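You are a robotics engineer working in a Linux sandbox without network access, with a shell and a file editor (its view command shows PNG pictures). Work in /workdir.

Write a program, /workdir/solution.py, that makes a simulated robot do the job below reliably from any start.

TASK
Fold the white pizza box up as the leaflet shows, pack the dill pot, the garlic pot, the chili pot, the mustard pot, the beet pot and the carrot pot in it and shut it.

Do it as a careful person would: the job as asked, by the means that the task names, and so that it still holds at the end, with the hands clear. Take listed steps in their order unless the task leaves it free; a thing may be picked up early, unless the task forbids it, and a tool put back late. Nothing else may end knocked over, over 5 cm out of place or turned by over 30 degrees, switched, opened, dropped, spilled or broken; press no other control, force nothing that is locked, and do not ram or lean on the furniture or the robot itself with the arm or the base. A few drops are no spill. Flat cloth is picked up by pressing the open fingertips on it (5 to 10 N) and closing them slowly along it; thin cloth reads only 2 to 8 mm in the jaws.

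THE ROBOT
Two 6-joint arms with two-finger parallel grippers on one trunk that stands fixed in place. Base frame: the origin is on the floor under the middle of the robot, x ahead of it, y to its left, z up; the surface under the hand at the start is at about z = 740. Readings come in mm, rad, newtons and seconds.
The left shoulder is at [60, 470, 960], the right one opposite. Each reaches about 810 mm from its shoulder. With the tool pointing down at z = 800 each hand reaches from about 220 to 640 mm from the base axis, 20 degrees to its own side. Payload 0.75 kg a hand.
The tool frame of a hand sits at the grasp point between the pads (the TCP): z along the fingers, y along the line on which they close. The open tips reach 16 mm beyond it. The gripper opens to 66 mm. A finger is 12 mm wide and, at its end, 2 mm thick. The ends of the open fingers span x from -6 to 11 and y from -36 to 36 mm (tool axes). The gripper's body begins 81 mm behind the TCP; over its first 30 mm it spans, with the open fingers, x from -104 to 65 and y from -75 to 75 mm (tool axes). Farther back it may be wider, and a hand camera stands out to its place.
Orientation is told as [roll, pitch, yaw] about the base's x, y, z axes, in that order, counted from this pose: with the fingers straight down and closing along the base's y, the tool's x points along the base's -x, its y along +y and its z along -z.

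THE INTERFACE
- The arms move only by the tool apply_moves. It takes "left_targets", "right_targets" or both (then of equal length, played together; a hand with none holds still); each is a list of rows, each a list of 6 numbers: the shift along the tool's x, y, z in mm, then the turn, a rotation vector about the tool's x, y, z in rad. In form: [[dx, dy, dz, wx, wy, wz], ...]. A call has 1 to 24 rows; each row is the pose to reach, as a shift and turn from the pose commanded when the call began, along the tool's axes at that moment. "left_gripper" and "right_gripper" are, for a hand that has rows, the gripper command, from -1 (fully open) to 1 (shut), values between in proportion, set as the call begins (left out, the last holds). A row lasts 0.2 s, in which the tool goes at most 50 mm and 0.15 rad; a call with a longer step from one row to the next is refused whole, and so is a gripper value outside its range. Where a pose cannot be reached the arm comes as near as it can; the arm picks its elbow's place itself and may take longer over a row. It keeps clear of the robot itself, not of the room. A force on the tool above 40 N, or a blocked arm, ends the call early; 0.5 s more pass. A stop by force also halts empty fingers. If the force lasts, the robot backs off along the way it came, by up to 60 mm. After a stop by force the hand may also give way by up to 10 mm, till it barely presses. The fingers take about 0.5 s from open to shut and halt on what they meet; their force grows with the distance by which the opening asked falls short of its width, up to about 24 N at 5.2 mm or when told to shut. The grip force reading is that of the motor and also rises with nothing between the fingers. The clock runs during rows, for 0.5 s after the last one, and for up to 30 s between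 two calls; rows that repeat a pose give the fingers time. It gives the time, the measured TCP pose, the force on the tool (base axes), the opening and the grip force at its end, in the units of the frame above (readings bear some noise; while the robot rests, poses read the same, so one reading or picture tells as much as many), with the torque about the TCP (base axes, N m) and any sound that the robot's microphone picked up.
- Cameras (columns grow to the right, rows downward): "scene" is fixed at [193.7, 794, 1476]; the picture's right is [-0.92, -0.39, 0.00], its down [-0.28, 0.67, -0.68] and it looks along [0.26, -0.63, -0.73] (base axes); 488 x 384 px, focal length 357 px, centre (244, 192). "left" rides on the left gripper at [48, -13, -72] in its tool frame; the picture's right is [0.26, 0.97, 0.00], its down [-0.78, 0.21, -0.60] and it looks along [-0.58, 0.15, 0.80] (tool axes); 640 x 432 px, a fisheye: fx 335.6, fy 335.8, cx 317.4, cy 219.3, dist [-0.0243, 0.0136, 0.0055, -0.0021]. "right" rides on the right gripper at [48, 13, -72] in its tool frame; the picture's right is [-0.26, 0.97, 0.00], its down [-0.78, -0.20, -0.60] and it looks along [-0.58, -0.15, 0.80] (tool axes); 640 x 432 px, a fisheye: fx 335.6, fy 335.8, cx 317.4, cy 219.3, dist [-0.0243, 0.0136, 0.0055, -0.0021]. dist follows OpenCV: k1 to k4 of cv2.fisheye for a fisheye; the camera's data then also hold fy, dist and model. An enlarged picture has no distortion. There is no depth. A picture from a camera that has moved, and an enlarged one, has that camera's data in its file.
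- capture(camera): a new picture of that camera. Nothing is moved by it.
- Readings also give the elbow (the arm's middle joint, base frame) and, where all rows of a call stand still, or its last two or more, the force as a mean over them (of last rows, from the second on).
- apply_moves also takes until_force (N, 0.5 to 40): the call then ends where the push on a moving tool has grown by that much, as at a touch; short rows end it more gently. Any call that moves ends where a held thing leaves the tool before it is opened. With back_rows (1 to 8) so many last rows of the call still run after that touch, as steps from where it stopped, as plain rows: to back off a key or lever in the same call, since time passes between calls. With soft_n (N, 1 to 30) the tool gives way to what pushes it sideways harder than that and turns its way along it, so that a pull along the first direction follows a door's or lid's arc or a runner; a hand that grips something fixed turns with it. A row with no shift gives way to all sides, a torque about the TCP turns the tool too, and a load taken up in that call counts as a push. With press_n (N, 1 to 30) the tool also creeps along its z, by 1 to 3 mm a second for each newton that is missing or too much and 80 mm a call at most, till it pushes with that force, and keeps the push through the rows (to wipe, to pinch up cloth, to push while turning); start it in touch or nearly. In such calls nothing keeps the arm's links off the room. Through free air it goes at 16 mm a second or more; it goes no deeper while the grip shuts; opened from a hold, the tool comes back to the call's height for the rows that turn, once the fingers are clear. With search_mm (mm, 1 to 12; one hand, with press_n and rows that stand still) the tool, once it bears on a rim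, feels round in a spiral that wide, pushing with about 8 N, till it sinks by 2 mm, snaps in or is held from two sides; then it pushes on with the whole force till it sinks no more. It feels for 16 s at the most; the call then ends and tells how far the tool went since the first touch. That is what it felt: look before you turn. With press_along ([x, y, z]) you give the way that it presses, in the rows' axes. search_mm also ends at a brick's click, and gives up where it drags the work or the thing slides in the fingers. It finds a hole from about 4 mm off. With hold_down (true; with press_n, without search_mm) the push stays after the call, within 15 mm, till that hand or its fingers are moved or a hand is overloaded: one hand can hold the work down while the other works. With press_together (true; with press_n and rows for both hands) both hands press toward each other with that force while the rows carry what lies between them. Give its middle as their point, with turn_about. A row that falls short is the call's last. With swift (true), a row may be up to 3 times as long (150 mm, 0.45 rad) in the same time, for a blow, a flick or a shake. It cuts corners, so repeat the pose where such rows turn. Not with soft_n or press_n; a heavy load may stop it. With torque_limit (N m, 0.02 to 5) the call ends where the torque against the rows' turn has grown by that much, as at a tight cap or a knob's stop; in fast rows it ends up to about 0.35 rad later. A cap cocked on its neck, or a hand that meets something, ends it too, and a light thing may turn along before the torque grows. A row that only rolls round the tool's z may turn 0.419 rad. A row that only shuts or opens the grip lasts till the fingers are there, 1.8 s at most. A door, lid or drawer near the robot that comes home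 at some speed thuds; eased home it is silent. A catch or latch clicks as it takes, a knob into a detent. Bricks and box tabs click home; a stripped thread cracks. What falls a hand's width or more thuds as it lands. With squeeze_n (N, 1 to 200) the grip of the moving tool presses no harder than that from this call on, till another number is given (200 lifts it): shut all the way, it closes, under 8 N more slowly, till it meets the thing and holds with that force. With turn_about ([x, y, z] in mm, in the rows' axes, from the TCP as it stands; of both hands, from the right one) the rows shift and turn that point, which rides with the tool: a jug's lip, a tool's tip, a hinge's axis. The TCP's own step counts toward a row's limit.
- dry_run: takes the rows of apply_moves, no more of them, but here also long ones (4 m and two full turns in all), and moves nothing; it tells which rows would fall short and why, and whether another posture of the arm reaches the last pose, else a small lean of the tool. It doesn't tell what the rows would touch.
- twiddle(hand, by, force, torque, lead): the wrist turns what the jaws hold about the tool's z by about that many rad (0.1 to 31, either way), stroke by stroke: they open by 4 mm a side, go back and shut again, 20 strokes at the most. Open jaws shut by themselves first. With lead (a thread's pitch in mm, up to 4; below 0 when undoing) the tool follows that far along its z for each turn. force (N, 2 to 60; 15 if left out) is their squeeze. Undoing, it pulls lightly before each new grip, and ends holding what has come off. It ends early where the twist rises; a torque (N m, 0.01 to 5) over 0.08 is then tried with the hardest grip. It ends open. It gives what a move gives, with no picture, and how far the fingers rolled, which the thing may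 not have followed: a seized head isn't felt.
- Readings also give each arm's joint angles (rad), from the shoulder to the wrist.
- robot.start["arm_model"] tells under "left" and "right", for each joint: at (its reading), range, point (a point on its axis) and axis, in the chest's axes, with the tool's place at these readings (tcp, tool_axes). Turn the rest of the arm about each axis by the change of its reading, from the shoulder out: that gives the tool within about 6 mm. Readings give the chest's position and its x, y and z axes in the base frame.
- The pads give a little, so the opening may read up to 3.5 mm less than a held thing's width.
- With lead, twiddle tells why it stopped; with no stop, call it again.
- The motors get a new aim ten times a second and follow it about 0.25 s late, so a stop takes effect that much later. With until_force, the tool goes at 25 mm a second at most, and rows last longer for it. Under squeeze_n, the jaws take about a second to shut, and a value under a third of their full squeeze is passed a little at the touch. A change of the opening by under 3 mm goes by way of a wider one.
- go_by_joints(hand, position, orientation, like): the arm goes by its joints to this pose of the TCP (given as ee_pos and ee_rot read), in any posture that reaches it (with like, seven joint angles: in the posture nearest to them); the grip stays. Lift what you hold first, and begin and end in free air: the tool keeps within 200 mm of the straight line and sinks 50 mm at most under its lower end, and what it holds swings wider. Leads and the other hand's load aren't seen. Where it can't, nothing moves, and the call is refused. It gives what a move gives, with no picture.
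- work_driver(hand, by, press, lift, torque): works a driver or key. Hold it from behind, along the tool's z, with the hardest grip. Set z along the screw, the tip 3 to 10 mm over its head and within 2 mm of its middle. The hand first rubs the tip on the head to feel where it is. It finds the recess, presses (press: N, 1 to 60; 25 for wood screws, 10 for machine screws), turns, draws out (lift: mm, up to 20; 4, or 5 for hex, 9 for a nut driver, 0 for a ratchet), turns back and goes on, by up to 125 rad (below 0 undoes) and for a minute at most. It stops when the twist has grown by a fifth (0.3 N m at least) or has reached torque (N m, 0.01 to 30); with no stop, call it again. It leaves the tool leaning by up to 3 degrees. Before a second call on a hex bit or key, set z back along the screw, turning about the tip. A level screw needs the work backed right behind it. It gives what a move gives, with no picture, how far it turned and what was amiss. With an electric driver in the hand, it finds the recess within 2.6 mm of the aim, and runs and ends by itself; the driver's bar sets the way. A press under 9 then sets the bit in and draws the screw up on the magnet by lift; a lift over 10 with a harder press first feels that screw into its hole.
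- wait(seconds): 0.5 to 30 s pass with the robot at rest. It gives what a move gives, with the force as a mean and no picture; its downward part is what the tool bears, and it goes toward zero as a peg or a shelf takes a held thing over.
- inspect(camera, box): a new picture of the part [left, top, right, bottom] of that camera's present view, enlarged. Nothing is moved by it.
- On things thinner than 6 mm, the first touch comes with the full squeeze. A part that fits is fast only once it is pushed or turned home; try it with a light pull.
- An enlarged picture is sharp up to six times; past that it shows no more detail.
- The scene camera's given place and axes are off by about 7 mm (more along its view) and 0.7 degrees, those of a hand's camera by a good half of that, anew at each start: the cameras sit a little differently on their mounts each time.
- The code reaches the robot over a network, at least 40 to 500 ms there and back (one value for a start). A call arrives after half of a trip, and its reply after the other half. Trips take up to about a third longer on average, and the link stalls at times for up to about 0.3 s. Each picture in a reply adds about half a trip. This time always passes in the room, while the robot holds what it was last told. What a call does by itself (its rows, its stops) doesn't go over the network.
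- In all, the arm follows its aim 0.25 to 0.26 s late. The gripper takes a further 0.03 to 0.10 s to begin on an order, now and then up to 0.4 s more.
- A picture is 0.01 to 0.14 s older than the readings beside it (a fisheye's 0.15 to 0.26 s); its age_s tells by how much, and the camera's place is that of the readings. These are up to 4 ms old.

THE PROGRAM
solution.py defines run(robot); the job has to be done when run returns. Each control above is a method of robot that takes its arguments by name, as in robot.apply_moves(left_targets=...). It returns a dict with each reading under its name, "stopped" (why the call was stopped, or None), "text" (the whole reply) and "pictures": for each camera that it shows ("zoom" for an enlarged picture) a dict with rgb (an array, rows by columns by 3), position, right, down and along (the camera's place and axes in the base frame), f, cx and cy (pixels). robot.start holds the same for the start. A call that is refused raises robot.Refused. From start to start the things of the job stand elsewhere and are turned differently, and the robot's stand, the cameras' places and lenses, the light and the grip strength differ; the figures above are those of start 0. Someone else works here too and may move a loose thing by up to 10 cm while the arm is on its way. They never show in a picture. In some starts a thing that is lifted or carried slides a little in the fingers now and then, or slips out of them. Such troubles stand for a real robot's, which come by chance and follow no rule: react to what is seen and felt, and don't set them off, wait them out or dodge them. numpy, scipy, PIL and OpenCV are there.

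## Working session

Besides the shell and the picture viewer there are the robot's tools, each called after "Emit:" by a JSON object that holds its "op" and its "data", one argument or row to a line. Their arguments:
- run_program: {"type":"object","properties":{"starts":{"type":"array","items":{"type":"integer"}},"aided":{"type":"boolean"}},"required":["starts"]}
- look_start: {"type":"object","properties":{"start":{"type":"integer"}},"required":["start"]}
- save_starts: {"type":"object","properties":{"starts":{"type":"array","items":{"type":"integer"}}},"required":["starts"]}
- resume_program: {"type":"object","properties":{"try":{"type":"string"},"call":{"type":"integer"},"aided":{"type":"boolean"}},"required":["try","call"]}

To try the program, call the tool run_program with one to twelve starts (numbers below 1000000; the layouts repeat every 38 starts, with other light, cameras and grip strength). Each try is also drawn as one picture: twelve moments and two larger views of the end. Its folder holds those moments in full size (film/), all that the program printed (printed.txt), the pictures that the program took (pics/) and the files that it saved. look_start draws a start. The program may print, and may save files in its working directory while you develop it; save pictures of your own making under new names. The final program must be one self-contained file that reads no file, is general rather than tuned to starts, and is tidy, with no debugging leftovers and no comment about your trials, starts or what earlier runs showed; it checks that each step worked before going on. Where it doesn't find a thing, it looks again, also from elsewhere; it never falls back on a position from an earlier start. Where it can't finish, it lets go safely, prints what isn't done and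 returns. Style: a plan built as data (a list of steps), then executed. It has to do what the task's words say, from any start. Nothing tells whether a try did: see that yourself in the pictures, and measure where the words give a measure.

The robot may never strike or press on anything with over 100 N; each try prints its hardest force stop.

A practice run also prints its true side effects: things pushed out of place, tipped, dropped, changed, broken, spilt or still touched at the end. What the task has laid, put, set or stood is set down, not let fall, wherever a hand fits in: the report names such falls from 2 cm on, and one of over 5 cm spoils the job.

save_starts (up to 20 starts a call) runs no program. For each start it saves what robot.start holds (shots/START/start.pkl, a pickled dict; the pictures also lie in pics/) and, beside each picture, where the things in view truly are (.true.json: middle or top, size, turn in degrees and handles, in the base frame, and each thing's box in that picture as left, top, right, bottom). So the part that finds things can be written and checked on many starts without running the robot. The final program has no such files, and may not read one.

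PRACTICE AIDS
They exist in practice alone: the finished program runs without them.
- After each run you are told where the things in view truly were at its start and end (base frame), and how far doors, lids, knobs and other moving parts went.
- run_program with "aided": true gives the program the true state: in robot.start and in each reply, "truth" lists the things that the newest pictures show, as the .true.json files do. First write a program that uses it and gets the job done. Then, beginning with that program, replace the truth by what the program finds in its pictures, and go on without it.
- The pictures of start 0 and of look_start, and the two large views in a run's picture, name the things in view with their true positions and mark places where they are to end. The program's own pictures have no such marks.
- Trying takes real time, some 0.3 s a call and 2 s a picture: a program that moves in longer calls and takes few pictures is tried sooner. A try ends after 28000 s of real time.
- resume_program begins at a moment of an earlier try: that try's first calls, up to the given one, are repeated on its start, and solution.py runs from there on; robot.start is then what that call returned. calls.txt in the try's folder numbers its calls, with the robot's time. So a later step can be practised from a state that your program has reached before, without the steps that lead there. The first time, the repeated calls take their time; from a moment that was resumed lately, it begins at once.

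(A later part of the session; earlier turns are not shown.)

```bash
cd /workdir; sed -n 341,680p src/5_fold.py
```

```text
        site, spot, sweep = ear_site(bot, side, end, ear_pass)
        site.swivel = sweep[0][0]
        outside = spot + 7 * level(site.swivel)
        site.hover(outside, 1.5, 66)
        bot.left.go(site.pose(outside + 12 * UP, 1.5, 66), step=15)
        site.plant(spot, 1.5, 66, 25)
        site.down = 17
        for site.swivel, width in sweep[1:]:
            lean = np.degrees(1.8 / max(width, 20))
            site.press(spot, lean, turn=.08)
            site.regulate(19)
            site.press(spot, lean, width, 2, jaws=width)
        bot.wait(ear_pass.seconds)
        site.slide_jaws(5, 26, 14, 20)
        site.swivel += ear_pass.unwind * np.sign(spot[1])
        site.press(spot, 4, 26)
        site.slide_jaws(3, 56, 9, 15)
        site.leave(((0, 0, 77), 3, 56))
        site.look()
    return bot.box.angle[name] > passes[-1].below - 4


def straighten_sides(bot):
    """Push the side walls upright again where they have sagged outward."""
    bot.look((0, -30), tuple(SIDES), height=240)
    for name in SIDES:
        if bot.box.angle[name] < 83:
            site = flap_site(bot, name)
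            site.hover((-22, 0), 2, 66, 75)
            site.plant((-22, 0, 3), 2, 66, 20)
            site.down = 12
            site.slide_jaws(9, 22, 12, 15)
            bot.wait(3)
            site.slide_jaws(5, 56, 9, 20)
            site.leave(((0, 0, 75), 5, 56))
            site.look()


def on_inner_wall(box, r):
    """A point on the inner wall's outer face, r from its hinge, in the front wall's site."""
    a, b, c = np.cumsum([box.angle[name] for name in FRONT])
    return 1.5 * UP + 47.9 * rising(a) + 6.8 * rising(b) + r * rising(c) + 1.5 * rising(c - 90)


def prop_front(site, angle):
    """Plant the inner finger on the base and push the front wall up to this angle with the outer one."""
    box, arm = site.box, site.arm
    for _ in range(6):
        ridge, edge = on_inner_wall(box, 0)[0], on_inner_wall(box, 47)[0]
        if box.angle['front wall'] > 38:
            x = max(ridge - 61, min(ridge + edge - 66, -28) / 2)
            site.hover((x, 0), -2.5, 66, 100)
            arm.go(site.pose((x, 0, 12), -2.5, 66), step=15)
            site.plant((x, 0, 3), 0, 66, 25)
            site.down = 16
            break
        inset = min(14, 63 - max(ridge + 1, edge - 5))
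        site.hover((8 - inset, 0), -2.5, 66, 95)
        arm.go(site.pose((8 - inset, 0, 45), -2.5, 66), site.pose((-inset, 0, 12), -2.5, 66), step=15)
        if site.stroke(box.angle['front wall'], inset, 66):
            break
        arm.rise(95)
        site.look()
    else:
        raise Trouble('the front wall does not come up')
    site.press(site.spot, -2, squeeze_n=200)
    width = 32.4 + .73 * (90 - angle) - .819 * site.spot[0]
    site.slide_jaws(-2, min(width, arm.opening()), 16)
    site.press(site.spot, 40, turn=.08)
    site.slide_jaws(40, width, 16)


def raise_front(bot):
    """Fold the front wall up against the ears."""
    settle_box(bot)
    site = Site(bot, (0, -91.7), -90, FRONT)
    site.look()
    prop_front(site, 96)
    bot.wait(10)
    site.slide_jaws(40, 66, 9, 12)
    site.leave(((-45, 0, 55), 40, 66), ((-25, 0, 100), 10, 66))
    site.look()
    return bot.box.angle['front wall'] > 42


class Hold:
    """The right hand's shut fingertips, which press on the box and keep it still while the left hand works."""

    def __init__(self, bot, poses, force, left_poses, card=None):
        """Take the pose that is freest and keeps farthest from the left hand and from the card."""
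        self.arm, self.push = bot.right, 0
        left = np.concatenate([balls('left', *pose, 50) for pose in left_poses])
        options = []
        for p, R in poses:
            if room('right', p, R) > .1 and min(room('right', p + 45 * UP, R), room('right', *self.above(p, R))) > .25:
                q = inverse('right', p, R)
                aim = forward('right', q + strain('right', q, -force * UP))[:2]
                margins = [room('right', p, R), room('right', *aim) + .3]
                if min(margins) > 0:
                    body = balls('right', p, R)
                    margins.append((min(gap(left, body), gap(left, balls('right', *aim)) + 10) - 8) / 24)
                    margins.append(2 if card is None else (gap(card, body) + 2) / 10)
                    options.append((min(margins) + np.minimum(margins, 2).mean() / 5, p, R))
        if not options:
            raise Trouble('the right hand cannot reach the box')
        self.pose = p, R = max(options, key=lambda option: option[0])[1:]
        self.arm.swing(*self.above(p, R), width=0, squeeze_n=200)
        self.arm.to((p + 45 * UP, R), (p + 16 * UP, R), step=20, within=1.2, tries=3)
        self.arm.go((p + 3 * UP, R), step=3)

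    @staticmethod
    def above(p, R):
        return p + 60 * UP - 40 * R[:, 2], R

    @classmethod
    def on_front(cls, bot, places, height, force, left_poses):
        """The fingers lie nearly level across the top of the front wall."""
        box, poses = bot.box, []
        for x, turn, (tilt, spin) in product(places, range(-40, 1, 10), ((62, 60), (56, 90), (62, -60), (62, 120))):
            R = tool(box.yaw + 90 + turn, tilt, spin)
            poses.append((box.at(x, -78, height) - R @ TIP, R))
        return cls(bot, poses, force, left_poses)

    @classmethod
    def on_base(cls, bot, force, left_poses, card):
        box, poses = bot.box, []
        for y, turn, tilt, spin in product((-26, -34), (-30, -15, 0), (18, 24, 30, 36), (0, 90, 135, 180, -135, -90)):
            R = tool(box.yaw + 90 + turn, tilt, spin)
            poses.append((box.at(-35, y, 3) - R @ TIP, R))
        return cls(bot, poses, force, left_poses, card)

    def press(self, force):
        """Bring the downward push to about this force."""
        for _ in range(5):
            missing = force - self.arm.pressing()
            if self.push and abs(missing) < 3.5:
                return
            self.push = np.clip(self.push + np.clip(.75 * missing, -15, 9), 2, force + 4)
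            if self.arm.go(self.pose, mode='hold', push=-self.push * UP):
                self.push *= .7
                self.arm.go(self.pose, push=-self.push * UP)
                return
            if self.arm.pose()[0][2] < self.pose[0][2] - 14:
                self.leave()
                raise Trouble('the right hand has missed the box')

    def leave(self, *way):
        """Ease off and draw back; `way` gives steps as (up, back along the fingers)."""
        self.arm.go(self.pose, mode='hold')
        p, R = self.arm.pose()
        way = way or ((12, 0), (45, 0))
        if self.arm.go(*[(p + up * UP - back * R[:, 2], R) for up, back in way], self.above(p, R), step=20):
            self.arm.go(self.above(p, R), step=20)
        self.arm.park()


# The inner fingertip (x, z), the lean and the jaws' width: out from under the inner wall and onto it; then round it.
ROLL_OVER = [(-18, 10, 40, 66), (-40, 10, 25, 66), (-57, 14, 0, 66), (-58, 94, 0, 66)]
ROLL_DOWN = [(-30, 90, 0, 48), (-30, 50, 0, 44), (-33, 37, 0, 40)]
ROLL_PINCH = [(-33, 30, 0, 35), (-31, 24, 0, 31), (-27, 19, 0, 26), (-22, 15, 0, 21), (-18, 13, 0, 15), (-13, 12, 0, 10)]


ROLLED = {'front wall': 90, 'wall top': 82, 'inner wall': 98, 'left front ear': 90, 'right front ear': 90}


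def front_locked(bot):
    """Whether the tabs have clicked and the front wall stays upright; loose card would spring back."""
    locked = abs(bot.box.angle['front wall'] - 90) < 7 and (bot.clicks > 0 or bot.retries > 1)
    bot.fixed = ROLLED if locked else {}
    bot.box.angle.update(bot.fixed)
    return locked


def roll_front(bot):
    """Roll the inner wall over the ears and press its tabs home."""
    if front_locked(bot):
        return True
    settle_box(bot)
    straighten_sides(bot)
    box, arm = bot.box, bot.left
    keys = [((x, 0, z), lean, width) for x, z, lean, width in ROLL_OVER + ROLL_DOWN[::2] + ROLL_PINCH[-1:]]
    site = Site(bot, (48, -91.7), -90, FRONT, keys + [((-20, 0, 100), -3, 66)], flips=(-1,))
    site.look()
    prop_front(site, 84)
    box.angle['front wall'], bot.clicks = 86, 0
    hold = Hold.on_front(bot, (-64, -52), 55, 28, [site.pose(*key) for key in keys])
    hold.press(16)
    site.slide_jaws(40, 66, 9, 15)
    arm.go(*[site.pose((x, 0, z), lean, width) for x, z, lean, width in ROLL_OVER], step=15)
    for x, z, lean, width in ROLL_DOWN:
        arm.go(site.pose((x, 0, z), lean, width), step=6, width=width)
    hold.press(12)
    for x, z, lean, width in ROLL_PINCH:
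        site.down = 7
        site.press((x, 0, z), lean, width, 2, jaws=width)
        if site.tip()[2] > z + 18:
            raise Trouble('the inner wall does not fold down')
    arm.jaws(0)
    if not 6 < arm.opening() < 13:
        raise Trouble('the inner wall is not in the fingers')
    for force, width in ((24, 9), (31, 9), (31, 13), (31, 0), (12, 14), (33, 14), (33, 0), (33, 10), (33, 13)):
        if bot.clicks:
            break
        hold.press(force)
        arm.jaws(width, squeeze_n=16)
    box.angle.update(ROLLED)
    hold.leave()
    width = 30 if bot.clicks else 66
    site.spot = site.here(site.tip()[2])
    arm.go(*[site.pose(site.spot + [-.7 * (width - 15), 0, 2], 0, width)] * 3, width=width, squeeze_n=200)
    site.leave(((-.7 * (width - 15), 0, 90), 0, width))
    site.look()
    return front_locked(bot)


LID_BEND = 124


class Lid(Site):
    """The back wall and the lid, which swing about the back wall's hinge from 0 (flat) to 180 (shut)."""

    RAISING = ((220, 0, 15), 0, 3), ((165, 0, 30), -20, 66), ((108, 0, 200), 50, 3), ((-145, 0, 195), -20, 66)
    SHUTTING = ((60, 0, 190), -20, 66), ((-145, 0, 195), -20, 66), ((-167, 0, 59), 32, 37), ((-175, 0, 55), -10, 24)

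    def __init__(self, bot, keys, across=0):
        super().__init__(bot, (across, 91.6), 90, COVER, keys)

    def angle(self):
        back, lid = self.box.angle['back wall'], self.box.total(*COVER)
        x, _, z = 48.5 * rising(back) + 171 * rising(lid)
        return lid if back > 80 else np.degrees(np.arctan2(z, x))

    def look(self, height=370):
        self.bot.left.rise(height - 110)
        self.bot.look((0, 110 if self.angle() < 150 else 0), COVER, bearing(-self.pose(*self.keys[0])[1][:, 0]), height)
        self.choose_posture()

    @staticmethod
    def corner(angle):
        """Where the lid meets its flap."""
        return 1.5 * UP + 48.5 * rising(min(angle, 90)) + 171 * rising(angle)

    def pinching(self, angle):
        """The pose that holds the lid by its flap."""
        lean = max(0, angle - 7)
        return self.pose(self.corner(angle) + 13 * rising(lean + 90) - [1, 0, 0], lean, 2)

    def pushing(self, angle, lean=-20, width=66, away=0):
        """The pose with the outer finger behind the lid, just short of the corner."""
        along = max(angle, 70)
        tip = self.corner(angle) - np.interp(angle, (70, 120), (22, 30)) * rising(along) + (1.5 + away) * rising(along - 90)
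        tip[2] = max(tip[2], 4)
        return self.pose(tip - width * rising(lean), lean, width)

    def push_to(self, end):
        """Come down behind the lid and swing it forward."""
        start = self.angle()
        p, R = self.pushing(start, away=8)
        self.arm.swing(p - 70 * R[:, 2], R, width=66, squeeze_n=200)
        self.arm.to((p, R), step=15, within=2, tries=2)
        if self.arm.go(*[self.pushing(a) for a in np.arange(start, end, 5)], self.pushing(end), step=12):
            raise Trouble('the lid does not swing')


def raise_lid(bot):
    """Break the back wall's and the lid's creases, so that the lid stands open."""
    settle_box(bot, 350, 150)
    box, arm, lid = bot.box, bot.left, Lid(bot, Lid.RAISING)
    if box.total(*COVER) < 4:
        bot.look(FLAPS['lid flap'].hinge)
        lid.choose_posture()
    card = box.bent(COVER, (90, LID_BEND - 90)).balls()
    hold = Hold.on_base(bot, 22, [lid.pinching(58), lid.pushing(LID_BEND)], card)
    hold.press(22)
    if box.total(*COVER) < 4:
        lid.hover((208, 0), 0, 30, 75)
        arm.to(lid.pose(lid.corner(0) + [-13, 0, 13], 0, 30), step=15)
        arm.go(*[lid.pinching(0)] * 3, width=0)
        if not 1 < arm.opening() < 7:
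            raise Trouble('the lid flap is not in the fingers')
        if arm.go(*[lid.pinching(a) for a in range(4, 59, 6)], step=15):
            raise Trouble('the lid does not lift')
        bot.wait(6)
        arm.go(*[lid.pinching(a) for a in (50, 42, 34, 28)], step=15)
        arm.jaws(40)
        p, R = arm.pose()
        arm.go((p - 55 * R[:, 2], R), width=66)
        box.angle.update({'back wall': 16, 'lid': 0})
        lid.look()
    lid.push_to(LID_BEND)
    bot.wait(20)
    arm.go(*[lid.pushing(a) for a in range(LID_BEND - 5, 49, -5)], step=12)
    p, R = arm.pose()
    arm.go((p - 70 * R[:, 2], R), step=12)
    box.angle.update({'back wall': 42, 'lid': 15})
    hold.leave()
    lid.look()
    return box.angle['back wall'] > 25


def lid_shut(box):
    return box.total(*COVER) > 175


# The lid's angle, the lean and the jaws' width. The outer finger brings the lid down; the inner one tucks its flap in.
SHUT_DOWN = [(138, -14, 66), (145, -7, 66), (152, 0, 66), (162, 12, 66)]
SHUT_TUCK = [(161, 16, 56), (161, 22, 44), (161, 34, 32), (165, 35, 32), (168.5, 37, 32), (169.5, 10, 42), (169.5, -10, 44)]


def shut_lid(bot):
    """Swing the lid down, tuck its flaps inside the walls and press it home."""
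    if lid_shut(bot.box):
        return True
    settle_box(bot, 300, 225, 205)
    arm, lid = bot.left, Lid(bot, Lid.SHUTTING, 35)
    lid.look()
    hold = Hold.on_front(bot, (-77 + 3 * bot.retries,), 50, 16, [lid.pushing(*key) for key in SHUT_DOWN + SHUT_TUCK])
    hold.press(16)
    lid.push_to(130)
    for key in SHUT_DOWN + SHUT_TUCK:
        if arm.go(*[lid.pushing(*key)] * 2, step=6, width=key[2]):
            raise Trouble('the lid does not go down')
    hold.leave((4, 6), (8, 30))
    arm.go(*[lid.pushing(angle, -10, 44) for angle in (173, 177, 180)], step=6)
    arm.go(*[lid.pushing(180, -10, 44)] * 2, mode='hold', push=-8 * UP, finger=lid.flip)
    bot.wait(20)
    p, R = arm.pose()
    for z in (3, 8, 16, 30, 60, 120):
        arm.go((p + z * UP, R), step=6)
    bot.box.angle.update({'back wall': 88, 'lid': 93, 'lid flap': 88})
    lid.look()
    bot.wait(20)
    lid.look()
    return lid_shut(bot.box)
```

```bash
cd /workdir; cat src/6_pots.py src/7_plan.py
```

```text
# -------------------------------------------------------------------------------------------------------------- pots

PLACES_IN_BOX = [(x, y) for y in (37, -33) for x in (52, 0, -52)]


def in_box(box, p):
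    return box.angle['front wall'] > 80 and abs(box.local(p)[:2]).max() < 75


def see_pots(bot, pic):
    seen = find_pots(pic, bot.box)
    bot.pots.update(seen)
    return seen


def survey_pots(bot):
    """Look over the table in front of the box until all six pots are found."""
    bot.left.park()
    bot.pots = {name: p for name, p in bot.pots.items() if in_box(bot.box, p)}
    views = []
    for k, (x, y, heading) in enumerate(((400, -50, 40), (350, -300, 110), (450, -150, -20), (350, -150, 100),
                                         (300, 0, 40), (560, -230, 0), (300, -200, 0))):
        if k > 2 and len(bot.pots) == len(POTS):
            break
        views.append(bot.view(bot.right, vec(x, y, TABLE), heading, 360))
        see_pots(bot, views[-1])
    if len(bot.pots) < len(POTS):
        bot.right.park()
        for at, heading in product(((0, 0), (150, -100), (0, 250)), (0, -90)):
            if len(bot.pots) < len(POTS):
                bot.left.rise(250)
                see_pots(bot, bot.view(bot.left, bot.box.at(*at), heading, 380))
        bot.left.park()
    if len(bot.pots) < len(POTS):
        raise Trouble('not found: the ' + ', the '.join(name for name in POTS if name not in bot.pots))
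    known = np.r_[list(bot.pots.values()), bot.box.balls(PANELS)[:, :3]]
    bot.bare_spots, bot.things = bare_spots(views, known), find_things(views, known)


def obstacles(bot, name):
    """What the fingers must keep clear of when they hold this pot, as circles (x, y, radius)."""
    box = bot.box
    out = [(*p[:2], POT_RADIUS) for other, p in bot.pots.items() if other != name]
    if box.angle['front wall'] > 80:
        for u, m in product(np.linspace(-88, 88, 17), (1, -1)):
            out += [(*box.at(m * 87, u)[:2], 9), (*box.at(u, m * 88)[:2], 9)]
    return np.array(out)


def best_grasp(bot, name, side, at, tilt, spin, headings=None):
    """The best pose for holding this pot at `at`, or None. After a failed try the hand may come nearer to things."""
    if headings is None:
        ahead = bearing(at - SHOULDER[side])
        headings = ahead + (np.arange(-180, 180, 15) if tilt == 0 else np.arange(-60, 61, 15))
    circles, options = obstacles(bot, name), [(-.2 - bot.retries, None)]
    for heading in headings:
        R = tool(heading, tilt, spin)
        p = at + 10 * UP - R @ TIP
        free = min(room(side, p, R), room(side, p + 62 * UP, R) + .3)
        if free > .3:
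            fingers = np.array([at - 15 * np.tan(np.radians(tilt)) * level(heading) + s * 30 * R[:, 1] for s in (1, -1)])
            clear = (norm(fingers[:, None, :2] - circles[:, :2]) - circles[:, 2]).min() - 8
            if clear > 1:
                crowded = max(0, 24 - gap(bot.things, balls(side, p, R, 60)))
                merit = min(free, 1) + min(clear, 16) / 8 - abs(inverse(side, p, R)[5]) / 6 - crowded / 6
                options.append((merit, (p, R)))
    return max(options, key=lambda option: option[0])[1]


def plan_carry(bot, name, goals, arms, tilts=(0, 10, 20, 28, 36, 44), headings=None):
    """An arm, its tilt and spin, and the first of the goals to which it can take the pot; or None."""
    for tilt, arm in product(tilts, arms):
        for spin in (0, 180)[:1 + (tilt > 0)]:
            if best_grasp(bot, name, arm.side, bot.pots[name], tilt, spin):
                for goal in goals:
                    put = best_grasp(bot, name, arm.side, goal, tilt, spin, headings)
                    if put:
                        return arm, tilt, spin, goal, put
    return None


def carry(bot, name, arm, tilt, spin, goal, put):
    """Pick a pot up and set it down at the goal."""
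    (bot.left if arm is bot.right else bot.right).park()
    for _ in range(4):
        expected = bot.pots[name]
        take = best_grasp(bot, name, arm.side, expected, tilt, spin)
        if take is None:
            raise Trouble(f'the {name} has moved out of reach')
        p, R = take
        arm.rise(80)
        arm.swing(p + 80 * UP, R, width=60, squeeze_n=200)
        if name not in see_pots(bot, arm.picture()):
            del bot.pots[name]
            raise Trouble(f'the {name} is no longer there')
        if norm(bot.pots[name] - expected) < 14:
            break
    else:
        raise Trouble(f'the {name} does not stay put')
    p = p + bot.pots[name] - expected
    arm.to((p + 32 * UP, R), step=20, within=1.5, tries=2)
    arm.to((p, R), step=12, within=1.5, tries=2)
    arm.jaws(0, 5)
    if not 35 < arm.opening() < 46:
        raise Trouble(f'the {name} is not in the fingers')
    lift = (60 if in_box(bot.box, goal) or in_box(bot.box, expected) else 36) * UP
    try:
        arm.to((p + lift, R), step=15, within=5, tries=2)
        if arm.opening() > 35:
            arm.swing(put[0] + lift, put[1])
        if arm.opening() < 35:
            raise Trouble(f'the {name} slipped out')
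    except Trouble:
        del bot.pots[name]
        if arm.opening() > 35:
            arm.swing(p + lift, R)
            arm.go((p, R), step=8)
        raise
    arm.to((put[0] + 7 * UP, put[1]), step=12, within=1.5, tries=2)
    arm.go(put, step=3)
    arm.jaws(54)
    arm.rise(85)
    bot.pots[name] = goal


def free_spots(bot, name, distance):
    """Bare spots on the table, at least `distance(points)` clear of the box and away from the other pots."""
    spots = bot.bare_spots + (bot.box.centre[2] - TABLE) * UP
    others = np.array([p for other, p in bot.pots.items() if other != name])
    return spots[(distance(spots) > 0) & (distance_to(others, spots) > 64)]


def outside(points, centre, yaw, front, back, half_width):
    """The distance of points from a rectangle in the frame of a box at this pose."""
    x, y, _ = ((points - centre) @ rot_z(yaw)).T
    return np.hypot(np.maximum(abs(x) - half_width, 0), np.maximum(np.maximum(front - y, y - back), 0))


def clear_way(bot):
    """Move the pots that stand where the blank is going to be folded."""
    box = bot.box
    goal, yaw = work_pose(bot)

    def distance(points):
        return np.min([outside(points, box.centre + u * (goal - box.centre), box.yaw + u * (yaw - box.yaw),
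                               -195, 353, 134) for u in np.linspace(0, 1, 6)], 0) - POT_RADIUS

    survey_pots(bot)
    for _ in range(2 * len(POTS)):
        todo = sorted((name for name, p in bot.pots.items() if distance(p[None])[0] < 24), key=lambda n: bot.pots[n][1])
        if not todo:
            break
        for name in todo:
            spots = free_spots(bot, name, lambda points: distance(points) - 32)
            plan = plan_carry(bot, name, sorted(spots, key=lambda p: norm(p - SHOULDER['left'])), (bot.right, bot.left))
            if plan:
                carry(bot, name, *plan)
                break
        else:
            break
    bot.right.park()
    return all(distance(p[None])[0] > 0 for p in bot.pots.values())


def pack_one(bot):
    """Put one more pot into the box, or else bring one to where the left hand reaches it."""
    box = bot.box
    todo = sorted((n for n, p in bot.pots.items() if not in_box(box, p)), key=lambda n: norm(bot.pots[n] - SHOULDER['left']))
    packed = [p for p in bot.pots.values() if in_box(box, p)]
    places = [box.at(x, y, 3) for x, y in PLACES_IN_BOX + list(product(range(-58, 59, 6), range(-36, 41, 6)))]
    places = [p for p in places if all(norm(p - other) > 2 * POT_RADIUS + 4 for other in packed)]
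    for name in todo:
        plan = plan_carry(bot, name, places[:12], (bot.left,), (0, 10), box.yaw + vec(0, 180))
        if plan:
            carry(bot, name, *plan)
            see_pots(bot, bot.look(height=260))
            return
    for name in todo:
        spots = free_spots(bot, name, lambda points: outside(points, box.centre, box.yaw, -94, 330, 90) - 62)
        spots = [p for p in sorted(spots, key=lambda p: norm(p - SHOULDER['right'])) if norm((p - SHOULDER['left'])[:2]) < 578]
        plan = plan_carry(bot, name, spots, (bot.right, bot.left))
        if plan:
            carry(bot, name, *plan)
            return
    raise Trouble('no pot can be brought to the box')


def pack_pots(bot):
    settle_box(bot, 300, 165)
    survey_pots(bot)
    for _ in range(3 * len(POTS)):
        if all(in_box(bot.box, p) for p in bot.pots.values()):
            break
        pack_one(bot)
    bot.right.park()
    seen = {}
    for heading in (0, 90, -90):
        if len(seen) < len(POTS):
            seen.update({n: p for n, p in see_pots(bot, bot.look(heading=heading, height=260)).items() if in_box(bot.box, p)})
    return len(seen) == len(POTS)


# ---------------------------------------------------------------------------------------------------------- the plan

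def locate_blank(bot):
    """Find the blank, and calibrate the left hand on it."""
    bot.box = None
    found = find_blank(Picture(bot.robot.capture(camera='scene')['pictures']['scene']))
    for y, heading in ((220, 0), (120, -60), (350, 40)):
        found = found or find_blank(bot.view(bot.left, vec(430, y, TABLE), heading, 400))
    if not found:
        return False
    bot.box = found
    box, arm, views = bot.box, bot.left, []
    for y, turn, tilt, height in ((40, 0, 15, 230), (150, 80, 20, 170), (-30, 150, 10, 150), (60, -70, 25, 150),
                                  (-20, -140, 5, 190)):
        target = box.at(0, y)
        ahead = bearing(target - SHOULDER['left'])
        R = tool(ahead + turn, -tilt)
        sight = R @ CAMERA_AXES[:, 2]
        for back in range(0, 260, 20):
            p = target + sight * height / sight[2] - R @ CAMERA_AT - back * level(ahead)
            p[0] = np.clip(p[0], 260, box.centre[0] + 40)
            if room('left', p, R) > .6:
                arm.swing(p, R, width=66)
                views.append(arm.picture())
                break
    arm.calibrate(views, box, True)
    return True


def measure_room(bot):
    """See how far the table is bare beyond the lid."""
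    end = max(bot.box.at(0, 353)[1], 480)
    bot.free_to = free_run(bot.view(bot.left, vec(430, end + 30, TABLE), 90, 330), bot.box)
    return bot.free_to > 440


def calibrate_right(bot):
    """Calibrate the right hand on the same blank, so that both hands agree."""
    box, arm, views = bot.box, bot.right, []
    bot.left.park()
    at, axes = MOUNT['right']
    for y, turn, elevation, roll, distance in ((-60, 0, 45, 0, 280), (-90, 35, 40, -30, 260), (-40, -25, 55, 40, 260),
                                               (-100, 10, 35, -60, 250), (-80, -10, 40, 60, 240)):
        target = box.at(0, y)
        for k in range(12):
            side, rise = bearing(SHOULDER['right'] - target) + turn * (1 - k / 14), max(25, elevation - 2.5 * k)
            sight, across = -cos(rise) * level(side) - sin(rise) * UP, level(side - 90)
            R = np.c_[across, np.cross(sight, across), sight] @ rot_z(roll) @ rot_x(-10) @ axes.T
            p = target - sight * (distance + 15 * k) - R @ at
            if room('right', p, R) > .7 and p[2] > TABLE + 90:
                arm.swing(p, R, width=66)
                views.append(arm.picture())
                break
    arm.calibrate(views, box, False)
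    return True


# A step's action returns whether it worked. `moves` names the hinges that a failed try may have left anywhere.
Step = namedtuple('Step', 'text action moves arguments tries', defaults=((), (), 3))
PLAN = [
    Step('find the blank', locate_blank),
    Step('measure the room on the table', measure_room),
    Step('calibrate the right hand', calibrate_right),
    Step('move pots out of the way', clear_way, tries=5),
    Step('fold up one side wall', raise_side, tuple(SIDES), tries=4),
    Step('fold up the other side wall', raise_side, tuple(SIDES), tries=4),
    Step('fold in the right front ear', fold_ear, ('right front ear',), ('right', 'front')),
    Step('fold in the left front ear', fold_ear, ('left front ear',), ('left', 'front')),
    Step('fold in the right back ear', fold_ear, ('right back ear',), ('right', 'back')),
    Step('fold in the left back ear', fold_ear, ('left back ear',), ('left', 'back')),
    Step('crease the inner wall', raise_flap, FRONT[1:], ('inner wall',)),
    Step('fold up the front wall', raise_front, FRONT),
    Step('roll the inner wall over until its tabs click', roll_front, FRONT, tries=4),
    Step('fold up the right lid wing', raise_flap, ('right lid wing',), ('right lid wing',)),
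    Step('fold up the left lid wing', raise_flap, ('left lid wing',), ('left lid wing',)),
    Step('fold up the lid flap', raise_flap, ('lid flap',), ('lid flap',)),
    Step('fold up the back wall and the lid', raise_lid, COVER),
    Step('pack the six pots', pack_pots, tries=8),
    Step('shut the lid', shut_lid, COVER, tries=4),
]


def let_go(bot):
    """Open the hands and draw them clear of the work."""
    for arm in (bot.right, bot.left):
        try:
            p, R = arm.pose()
            if p[2] < TABLE + 240:
                width = min(66, arm.opening() + 20)
                if room(arm.side, p + 3 * UP, R) > .1:
                    arm.go(*[(p + 3 * UP, R)] * 3, width=width, squeeze_n=200)
                else:
                    arm.jaws(width, squeeze_n=200)
                away = [p + 3 * UP - 50 * R[:, 2], p + 40 * UP - 25 * R[:, 2], p + 60 * UP]
                with suppress(Trouble):
                    arm.go((max(away, key=lambda at: min(room(arm.side, at, R), .3)), R), step=12)
                    arm.rise(110)
            arm.park()
        except (Trouble, bot.robot.Refused) as trouble:
            print(f'The {arm.side} hand is not clear: {trouble}')


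def attempt(bot, step):
    """Do a step; after a failure let go, look at the box afresh and try again."""
    for bot.retries in range(step.tries):
        try:
            if bot.retries and bot.free_to:
                bot.look((0, 40), step.moves, 0, 370)
            if step.action(bot, *step.arguments):
                return True
            print(f'Not yet done: {step.text}')
        except (Trouble, bot.robot.Refused) as trouble:
            print(f'Trouble ({step.text}): {trouble}')
        let_go(bot)
    return False


def run(robot):
    bot = Bot(robot)
    for k, step in enumerate(PLAN):
        if not attempt(bot, step):
            print('Not done: ' + '; '.join(rest.text for rest in PLAN[k:]))
            return
    let_go(bot)
    print('The box is folded, packed and shut.')
```

```bash
cd /workdir; cat src/3_see.py src/3b_track.py
```

```text
# ---------------------------------------------------------------------------------------------------------- pictures

class Picture:
    """A picture with its camera's lens and pose."""

    def __init__(self, data):
        self.rgb = data['rgb']
        self.p = np.array(data['position'], float)
        u, _, v = np.linalg.svd(np.c_[data['right'], data['down'], data['along']])
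        self.R = u @ v
        self.f = vec(data['f'], data.get('fy', data['f']))
        self.c = vec(data['cx'], data['cy']) - .5
        self.dist = data['dist'] if data.get('model') == 'fisheye' else None
        self.joints = None
        soft = cv2.GaussianBlur(self.rgb.astype('f4'), (0, 0), .7)
        red, blue, bright = soft[..., 0], soft[..., 2], soft.max(2)
        pale = (blue > .6 * red) & (bright > 90)
        white = np.percentile(blue[pale], 80) if pale.sum() > 200 else 180.0
        dark = cv2.morphologyEx((bright < .42 * white).astype('u1'), cv2.MORPH_OPEN, np.ones((7, 7)))
        self.dark = cv2.dilate(dark, np.ones((7, 7))).astype('f4')  # where the robot hides the scene
        hidden = np.where(self.dark, np.nan, 0).astype('f4')
        self.card = hidden + np.maximum(blue - .35 * red, 0) / white  # high on white card, low on wood and cut edges
        self.neutral = hidden + np.clip((blue / (red + 5) - .5) / .2, 0, 1)

    def project(self, points, p=None, R=None):
        x = (points - (self.p if p is None else p)) @ (self.R if R is None else R)
        if self.dist is None:
            return self.c + self.f * x[..., :2] / np.maximum(x[..., 2:], 1)
        r = np.hypot(x[..., 0], x[..., 1]) + 1e-9
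        t = np.arctan2(r, x[..., 2])
        return self.c + self.f * x[..., :2] * (t * np.polyval([*self.dist[::-1], 1], t * t) / r)[..., None]


def sample(image, uv, fill=0):
    if not uv.size:
        return np.zeros(uv.shape[:-1] + image.shape[2:])
    flat = np.asarray(uv, 'f4').reshape(len(uv), -1, 2)
    out = cv2.remap(image.astype('f4', copy=False), flat[..., 0], flat[..., 1], cv2.INTER_LINEAR, borderValue=fill)
    return out.reshape(uv.shape[:-1] + image.shape[2:])


# The outlines of the open fingertips in the left camera, about their usual pixels.
FINGERTIPS = [(vec(213, 141), np.array([[-48.1, -7.1], [1.7, -15.6], [-1.7, 15.6], [-20.7, 52.9]]), 1),
              (vec(419.5, 191), np.array([[44.7, 11.1], [6.3, -13.0], [-6.3, 13.0], [1.0, 52.4]]), -1)]


def find_fingertips(pic, side):
    bright = cv2.GaussianBlur(pic.rgb.astype('f4').max(2), (0, 0), .7)
    contrast = np.log(bright + 20)

    def mirrored(uv):
        return uv if side == 'left' else uv * [-1, 1] + [2 * pic.c[0], 0]

    tips = []
    for usual, shape, turn in FINGERTIPS:
        points = np.concatenate([a + np.outer(np.linspace(.12, .88, 12), b - a) for a, b in zip(shape, shape[1:])])
        along = np.diff(shape, axis=0)
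        outward = np.repeat(turn * along[:, ::-1] * [1, -1] / norm(along)[:, None], 12, axis=0)
        grid = usual + np.mgrid[-28:29, -28:29].reshape(2, -1, 1).transpose(1, 2, 0)
        outside, inside = (sample(contrast, mirrored(grid + points + k * outward)) for k in (2, -2))
        tip = grid[np.minimum(outside - inside, .7).mean(1).argmax(), 0]
        steps = np.arange(-5, 5.1, .5)
        for spread in (2, .8, .8):
            profile = sample(bright, mirrored((tip + points)[:, None] + outward[:, None] * steps[:, None]))
            rise = np.maximum(profile[:, 2:] - profile[:, :-2], 0) ** 2
            offset = rise @ steps[1:-1] / (rise.sum(1) + 1e-6)
            weight = np.minimum(rise.max(1) / 300, 1) / (1 + (offset / spread) ** 2)
            tip = tip + np.linalg.solve(outward.T @ (outward * weight[:, None]) + 1e-3 * np.eye(2),
                                        outward.T @ (weight * offset))
        tips.append(mirrored(tip))
    return np.array(tips)


# ------------------------------------------------------------------------------------------------------ seeing the box

# Points at which white card should end in a picture, and the directions across the edge, in space and in pixels.
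Outline = namedtuple('Outline', 'slab point across uv step weight')


def outline(box, pic):
    frames = box.frames()
    R, p = (np.array([frames[name][i] for name in SLABS]) for i in (0, 1))
    eye = np.einsum('sj,sjk->sk', pic.p - p, R)
    slab, point, outward = RIMS[:, 0].astype(int), RIMS[:, 1:4], RIMS[:, 4:]
    sight = eye[slab] - point
    above, beside = eye[slab, 2] - CARD / 2, (sight * outward).sum(1)
    near = (above > 0) == (point[:, 2] > 0)
    weight = np.hypot(above, beside)
    across = (abs(above)[:, None] * outward - np.outer(beside * np.sign(above), UP)) / weight[:, None]
    weight /= norm(sight)
    point = np.einsum('njk,nk->nj', R[slab], point) + p[slab]
    uv = pic.project(point)
    use = (near | (beside > 0)) & (sample(pic.dark, uv, 1) < .3)
    slab, point, across, uv, weight, near = (a[use] for a in (slab, point, across, uv, weight, near))
    across = np.einsum('njk,nk->nj', R[slab], across)

    # Cast a ray on either side of each point, to see what the picture should show there.
    margin = across * norm(point - pic.p)[:, None] / 200
    rays = (np.r_[point - margin, point + margin] - pic.p).astype('f4')
    height = PLANES[..., 3] - np.einsum('skj,sj->sk', PLANES[..., :3], eye) + 1e-6
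    normals = (np.einsum('sij,skj->ski', R, PLANES[..., :3]) / height[..., None]).astype('f4')
    nearness, behind = normals @ rays.T, np.float32(2 ** 30) * (height > 0)[..., None]
    entering = nearness + behind
    enter, leave = entering.min(1), (nearness + (behind - 2 ** 30)).max(1)
    enter *= enter > np.maximum(leave, 0)
    first, hit = enter.argmax(0), enter.max(0) > 0
    plane = entering[first, :, np.arange(len(rays))].argmin(1)
    white, own = (hit * PLANES[first, plane, 4]).reshape(2, -1), (hit & (first == np.tile(slab, 2))).reshape(2, -1)
    sign = (white[0] - white[1]) * np.where(near, own.any(0), own[0] & (abs(PLANES[first, plane, 2])[:len(slab)] < .5))
    slab, point, across, uv, weight = (a[sign != 0] for a in (slab, point, across * sign[:, None], uv, weight))
    return Outline(slab, point, across, uv, pic.project(point + across) - uv, weight)


def measure(pic, edges, reach):
    """How far each edge lies from where it is expected (mm), and how plainly it shows (0 to 1)."""
    scale = norm(edges.step)
    offset, strength = find_card_edges(pic, edges.uv, edges.step / scale[:, None], reach)
    return offset / scale, strength


def find_card_edges(pic, uv, outward, reach):
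    steps = np.arange(-reach - 2, reach + 2.1, .5)
    card = sample(pic.card, uv[:, None] + outward[:, None] * steps[:, None], np.nan)
    drop = np.nan_to_num(card[:, :-4] - card[:, 4:])
    before, mid, after = drop[:, :-2], drop[:, 1:-1], drop[:, 2:]
    contrast = np.nan_to_num(mid / (card[:, :-6] + card[:, 6:] + .1))
    strength = np.clip((contrast - .1) / .25, 0, 1) * ((mid >= before) & (mid > after) & (before > 0) & (after > 0))
    at = np.arange(len(uv)), (strength / (1 + (steps[3:-3] / reach) ** 2)).argmax(1)
    offset = steps[3:-3][at[1]] + .25 * (before[at] - after[at]) / np.minimum(before[at] - 2 * mid[at] + after[at], -1e-6)
    return np.clip(offset, -reach, reach), strength[at]


def agreement(box, pics, tolerance=2.5):
    """How many more of the expected edges show in the pictures than by chance, and how many are expected."""
    found = expected = 0
    for pic in pics:
        edges = outline(box, pic)
        offset, strength = measure(pic, edges, 5)
        found += edges.weight @ (strength / (1 + (offset / tolerance) ** 4))
        expected += edges.weight.sum()
    return found - .35 * expected, expected


def search_pose(box, pics, reach, turn, step=4, without=()):
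    """The box shifted and turned to where its outline fits best."""
    shifts = np.arange(-reach, reach + 1, step)
    shifts = np.array(list(product(shifts, shifts, [0])), 'f4')
    turns = np.arange(-turn, turn + .1, step * .6)
    score = -1e-5 * ((shifts ** 2).sum(1) + 9 * turns[:, None] ** 2)
    for pic in pics:
        edges = outline(box, pic)
        use = np.flatnonzero(~CARRIED[edges.slab][:, [HINGES.index(name) for name in without]].any(1))[::2]
        for k, angle in enumerate(turns):
            points = (edges.point[use] - box.centre) @ rot_z(angle).T + box.centre
            margin = pic.project(points + step * edges.across[use] @ rot_z(angle).T) - pic.project(points)
            uv = pic.project(points + shifts[:, None])
            drop = sample(pic.neutral, uv - margin, np.nan) - sample(pic.neutral, uv + margin, np.nan)
            score[k] += np.nan_to_num(drop - .2) @ edges.weight[use]
    k, i = np.unravel_index(score.argmax(), score.shape)
    return Box(box.centre + shifts[i], box.yaw + turns[k], box.angle)


# Two hinges that fold together are searched as one: how much of their total falls to the first.
PAIRS = {'inner wall': ('wall top', (0, 76, 100, 124), (0, 3, 22, 44)),
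         'lid': ('back wall', (0, 14, 57, 106, 150, 181), (0, 16, 42, 51, 80, 88))}


def search_hinge(box, pics, name):
    """The box with the angle at this hinge that fits best, and by how much that beats any far different angle."""
    if name in PAIRS:
        first, totals, shares = PAIRS[name]
        angles = np.r_[box.total(first, name), np.arange(-2, 184) if name == 'lid' else np.arange(-2, 125, 3)]
        boxes = [box.bent((first, name), (share, a - share)) for a, share in zip(angles, np.interp(angles, totals, shares))]
    else:
        angles = np.r_[box.angle[name], np.arange(-3, 108, 3)]
        boxes = [box.bent([name], [a]) for a in angles]
    if name == 'front wall':  # it stands upright only with the inner wall rolled in, and else that springs out again
        loose = (35, 77) if box.total(*FRONT[1:]) > 150 else [box.angle[other] for other in FRONT[1:]]
        boxes = [box.bent(FRONT, (a, *(loose if a < 78 else (82, 98)))) for a in angles]
    boxes[0] = box
    unlikely = abs(angles - angles[0]) / 40 + np.clip(.55 * angles[0] - angles, 0, 30) / 3  # a crease stays bent
    score = np.array([agreement(other, pics)[0] for other in boxes]) - unlikely
    best = score.argmax()
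    return boxes[best], score[best] - score[abs(angles - angles[best]) > 25].max()


def leeway(box, moved):
    """How far the box may be from what is known of it: its shift (x, y, z), its turn and each hinge's angle."""
    frames = box.frames()
    slack = {name: 20 if name in moved and name != 'wall top' else .3 if frames[name][0][2, 2] > .99 else 3.5
             for name in HINGES}
    if box.angle['front wall'] > 78:
        slack['inner wall'] = 3.5
    if box.total(*COVER) > 168:
        slack['back wall'] = .8
    return vec(50, 50, 1.5, 20, *slack.values())


def sensitivity(box, edges, pivot):
    """How each edge moves with each of these, when the box turns about `pivot`."""
    frames = [(*frame, PANELS[name]) for name, frame in box.frames().items()][1:]
    axes = np.array([UP] + [R @ level(panel.facing - 90) for R, _, panel in frames])
    pivots = np.array([pivot] + [R @ vec(*panel.hinge, CARD / 2) + p for R, p, panel in frames])
    turning = np.radians(np.cross(edges.point[:, None] - pivots, edges.across[:, None]) * axes).sum(2)
    turning[:, 1:] *= CARRIED[edges.slab]
    return np.c_[edges.across, turning]


def doubt_left(box, pics, moved, pivot):
    """How uncertain the place of `pivot` and the hinges that moved would be after pictures from these poses."""
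    known = np.diag(leeway(box, moved) ** -2)
    for pic in pics:
        edges = outline(box, pic)
        J = sensitivity(box, edges, pivot)
        known += J.T * edges.weight * np.minimum(norm(edges.step), 1.4) ** 2 / 3 @ J
    doubt = np.sqrt(np.diag(np.linalg.inv(known)))
    return doubt[:2].max() + 2 * doubt[3] + sum(doubt[4 + HINGES.index(name)] for name in moved) / 6


def refine(box, prior, pics, moved, pivot, reaches=(9, 6, 4, 3)):
    """Fit the pose and the angles to the edges nearby. Returns the box and how uncertain the place of `pivot` is."""
    start, x, spread = box, vec(0, 0, 0, 0, *box.angle.values()), leeway(box, moved)
    usual = vec(0, 0, 0, 0, *((box if name in moved else prior).angle[name] for name in HINGES))
    for reach in reaches:
        rows = []
        for pic in pics:
            edges = outline(box, pic)
            offset, strength = measure(pic, edges, reach)
            rows.append(np.c_[sensitivity(box, edges, pivot), offset, strength * edges.weight])
        rows, change = np.concatenate(rows), np.zeros(len(x))
        J, offset, weight = rows[:, :-2], rows[:, -2], rows[:, -1]
        for scale in (reach / 2, reach / 3, reach / 4, reach / 4):
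            weighted = J.T * weight / (1 + ((offset - J @ change) / scale) ** 2) / 1.2 ** 2
            covariance = np.linalg.inv(weighted @ J + np.diag(spread ** -2))
            change = covariance @ (weighted @ offset + (usual - x) / spread ** 2)
        x += change
        box = Box(pivot + rot_z(x[3]) @ (start.centre - pivot) + x[:3], start.yaw + x[3], zip(HINGES, x[4:]))
    box.centre[2] = prior.centre[2]
    return box, np.sqrt(np.diag(covariance)[:2].max())


def track(box, pics, moved, pivot):
    """The box as pictures show it, and how sure that is: 1 or more is certain, under 0.5 is a mere guess."""
    span = (40, 9.6) if len(pics) < 3 else (108, 25.2, 6) if len(pics) < 5 else (180, 59.4, 9)
    starts = [search_pose(box, pics, *span, without=without) for without in dict.fromkeys([(), moved])]
    if moved and moved[0] != 'back wall' and box.total(*moved) < 60:
        starts += [search_pose(box.bent(moved[-1:], [angle]), pics, *span) for angle in (48, 74)]
    options = []
    for k, start in enumerate(starts):
        if all(norm(start.centre - other.centre) > 5 for other in starts[:k]):
            guess = refine(start, box, pics, moved, pivot, (9, 5))[0].bent(moved, [box.angle[name] for name in moved])
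            margins = []
            for name in moved:
                if name not in ('wall top', 'back wall') and (name != 'inner wall' or guess.angle['front wall'] < 78):
                    guess, margin = search_hinge(guess, pics, name)
                    margins.append(margin)
            guess, doubt = refine(guess, box, pics, moved, pivot)
            options.append((*agreement(guess, pics), guess, doubt, margins))
    found, expected, guess, doubt, margins = max(options, key=lambda option: option[0])
    margins += [(found - other[0]) / 2 for other in options if norm(other[2].centre - guess.centre) > 6]
    track.info = found, expected, doubt, margins
    return guess, min(found / (.15 * expected + 6), 1 / doubt, .5 + min(margins, default=9) / 8)


def fit_flat(pic, box):
    """Match the flat blank with the camera's pose left free: points of the blank, their pixels and normals; or None."""
    box, pic = search_pose(box, [pic], 60, 10.8, 6), copy(pic)
    for reach in (16, 12, 8, 5, 3, 3):
        edges = outline(box, pic)
        offset, strength = measure(pic, edges, reach)
        scale = norm(edges.step)
        J, change = np.c_[edges.across, np.cross(edges.point - box.centre, edges.across)] * scale[:, None], np.zeros(6)
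        for _ in range(4):
            miss = offset * scale - J @ change
            weighted = J.T * strength / (max(.5, reach / 5) ** 2 + miss ** 2)
            change = np.linalg.solve(weighted @ J + np.diag([.001] * 3 + [400] * 3), weighted @ (offset * scale))
        back = rot(-change[3:])
        pic.p, pic.R = box.centre + back @ (pic.p - box.centre - change[:3]), back @ pic.R
    found = strength > .5
    fit_flat.info = (found & (abs(miss) < 1)).sum(), len(found)
    if (found & (abs(miss) < 1)).sum() < .55 * len(found) + 10:
        return None
    return box.local(edges.point[found]), (edges.uv + edges.step * offset[:, None])[found], (edges.step / scale[:, None])[found]


def find_blank(pic):
    """The flat blank, wherever it lies within the arms' reach; or None."""
    box = search_pose(Box(vec(430, 190, TABLE), 0), [pic], 200, 60, 10)
    return search_pose(box, [pic], 18, 7.2, 6) if fit_flat(pic, box) else None


# ---------------------------------------------------------------------------------------- seeing the pots and the table

# Each pot's rim against its label, from palest to deepest, as logarithms: red over green, green over blue, and red.
POTS = {'dill pot': ((-.1, .4, -.6), (-.47, .35, -1.15)), 'garlic pot': ((0, -.15, -.6), (-.3, -.43, -1.13)),
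        'chili pot': ((.68, .06, -.3), (1.25, .15, -.22)), 'mustard pot': ((.2, .57, -.1), (.22, 1.2, -.06)),
        'beet pot': ((.38, -.12, -.5), (.62, -.45, -.72)), 'carrot pot': ((.48, .38, -.12), (.65, 1, -.08))}
POT_RADIUS, POT_HEIGHT, LABEL_RADIUS = 21, 25, 17


def table_grid(step, z):
    """Points over the table; rows run along x and columns along y."""
    x, y = np.mgrid[190:800:step, -440:760:step]
    return np.dstack([x, y, np.full(x.shape, z)]).astype(float)


def find_pots(pic, box):
    """The pots whose lids a picture shows from above: a white label within a coloured rim."""
    rgb = np.where(pic.dark[..., None], np.nan, pic.rgb).astype('f4')
    pale = rgb.min(2)
    grid = table_grid(2, TABLE + POT_HEIGHT)
    spokes = np.array([level(a) for a in range(0, 360, 15)])
    flat = np.pad(np.log(sample(pale, pic.project(grid), np.nan) + 25), 10, constant_values=np.nan)
    score = np.zeros(grid.shape[:2])
    for spoke in spokes:
        inner, outer = (flat[i:, j:][:len(grid), :grid.shape[1]] for r in (7, 10) for i, j, _ in [np.rint(10 + r * spoke).astype(int)])
        score += np.nan_to_num(np.clip(inner - outer, -.4, .4)) / len(spokes)
    near = norm((grid - pic.p)[..., :2]) < 1.3 * (pic.p[2] - grid[..., 2])
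    seen = {}
    find_pots.info = []
    for top in grid[(score > .17) & (score == ndimage.maximum_filter(score, 9)) & near]:
        top = top + CARD * UP * in_box(box, top)
        radii = np.arange(11, 23, .5)
        for spread in (3, 1.5, 1):
            profile = sample(pale, pic.project(top + spokes[:, None] * radii[:, None]), np.nan)
            drop = np.nan_to_num((profile[:, :-4] - profile[:, 4:]) / (np.nanmax(profile) + 1))
            offset = radii[2:-2][(drop / (1 + ((radii[2:-2] - LABEL_RADIUS) / 4) ** 2)).argmax(1)] - LABEL_RADIUS
            shown = np.isfinite(profile[:, 8:]).all(1)
            weight = shown * (drop.max(1) > .1) / (1 + (offset / spread) ** 2)
            top = top + np.linalg.solve(spokes.T * weight @ spokes + .1 * np.eye(3), spokes.T @ (weight * offset))
        on_rim = shown & (drop.max(1) > .1) & (abs(offset) < 1.6)
        if on_rim.sum() < max(14, .85 * shown.sum()):
            continue
        label, rim = (np.nanmedian(sample(rgb, pic.project(top + r * spokes[on_rim])), 0) for r in (13.5, 19.2))
        red, green, blue = np.log((rim + 1) / (label + 1))
        colour = vec(red - green, green - blue, red)
        miss, name = min((norm(colour - np.linspace(*shades)).min(), name) for name, shades in POTS.items())
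        find_pots.info.append((top, colour, miss, on_rim.sum()))
        if miss < .33 and miss - on_rim.sum() / 50 < seen.get(name, (1,))[0]:
            seen[name] = miss - on_rim.sum() / 50, vec(*top[:2], box.centre[2] + CARD * in_box(box, top))
    return {name: p for name, (_, p) in seen.items()}


def wood_at(pic, points):
    """For each point: 1 if the picture shows bare wood in line with it, -1 for anything else, 0 if it does not tell."""
    hue = np.diff(np.log(cv2.blur(pic.rgb, (3, 3)) + 8.)) * (1 - pic.dark[..., None])
    table = sample(hue, pic.project(table_grid(8, TABLE)))
    odd = ndimage.binary_opening(norm(hue - np.median(table[table.sum(2) < -.45], 0)) > .2, np.ones((4, 4)))
    return np.rint(sample((1 - pic.dark) * (1 - 2 * odd), pic.project(points)))


def see_table(pic):
    """A grid over the table, and what the picture shows of it from above."""
    grid = table_grid(4, TABLE)
    return grid, wood_at(pic, grid) * (norm((grid - pic.p)[..., :2]) < 1.3 * (pic.p[2] - TABLE))


def free_run(pic, box):
    """The y up to which the table is bare beyond the end of the flat blank."""
    grid, seen = see_table(pic)
    things = grid[(seen < 0) & (abs(grid[..., 0] - 435) < 105) & (grid[..., 1] > 420)]
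    return things[distance_to(box.balls(), things) > 22, 1].min(initial=700) - 8


def bare_spots(pics, known):
    """Spots in front of the robot that pictures show to be well clear of everything but the `known` points."""
    grids, seen = zip(*map(see_table, pics))
    grid, bare, shown = grids[0], np.max(seen, 0) > 0, np.any(seen, 0)
    things = grid[shown & ~bare]
    things = things[distance_to(known, things) > 45]
    spots = np.array(list(product(range(345, 556, 15), range(-205, 120, 15), [TABLE])))
    return spots[(distance_to(things, spots) > 58) & (distance_to(grid[~shown], spots) > 10)]


def find_things(pics, known):
    """What else stands on the table, as spheres: columns, leaning like a leaflet, behind which no picture shows wood."""
    grid = np.array([table_grid(14, TABLE + z) + [.3 * z, 0, 0] for z in range(0, 300, 20)])
    seen = np.array([wood_at(pic, grid) for pic in pics])
    solid = (seen.max(0) < 1) & (seen.min(0) < 0)
    solid[0] &= (distance_to(known, grid[0].reshape(-1, 3)).reshape(solid[0].shape) > 40) & (grid[0, ..., 0] > 290)
    solid[0] = ndimage.binary_opening(solid[0], np.ones((2, 2)))
    solid = np.logical_and.accumulate(solid)
    points = grid[solid & ~ndimage.binary_erosion(solid, border_value=1)]
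    return np.c_[points, np.full(len(points), 8)]
```

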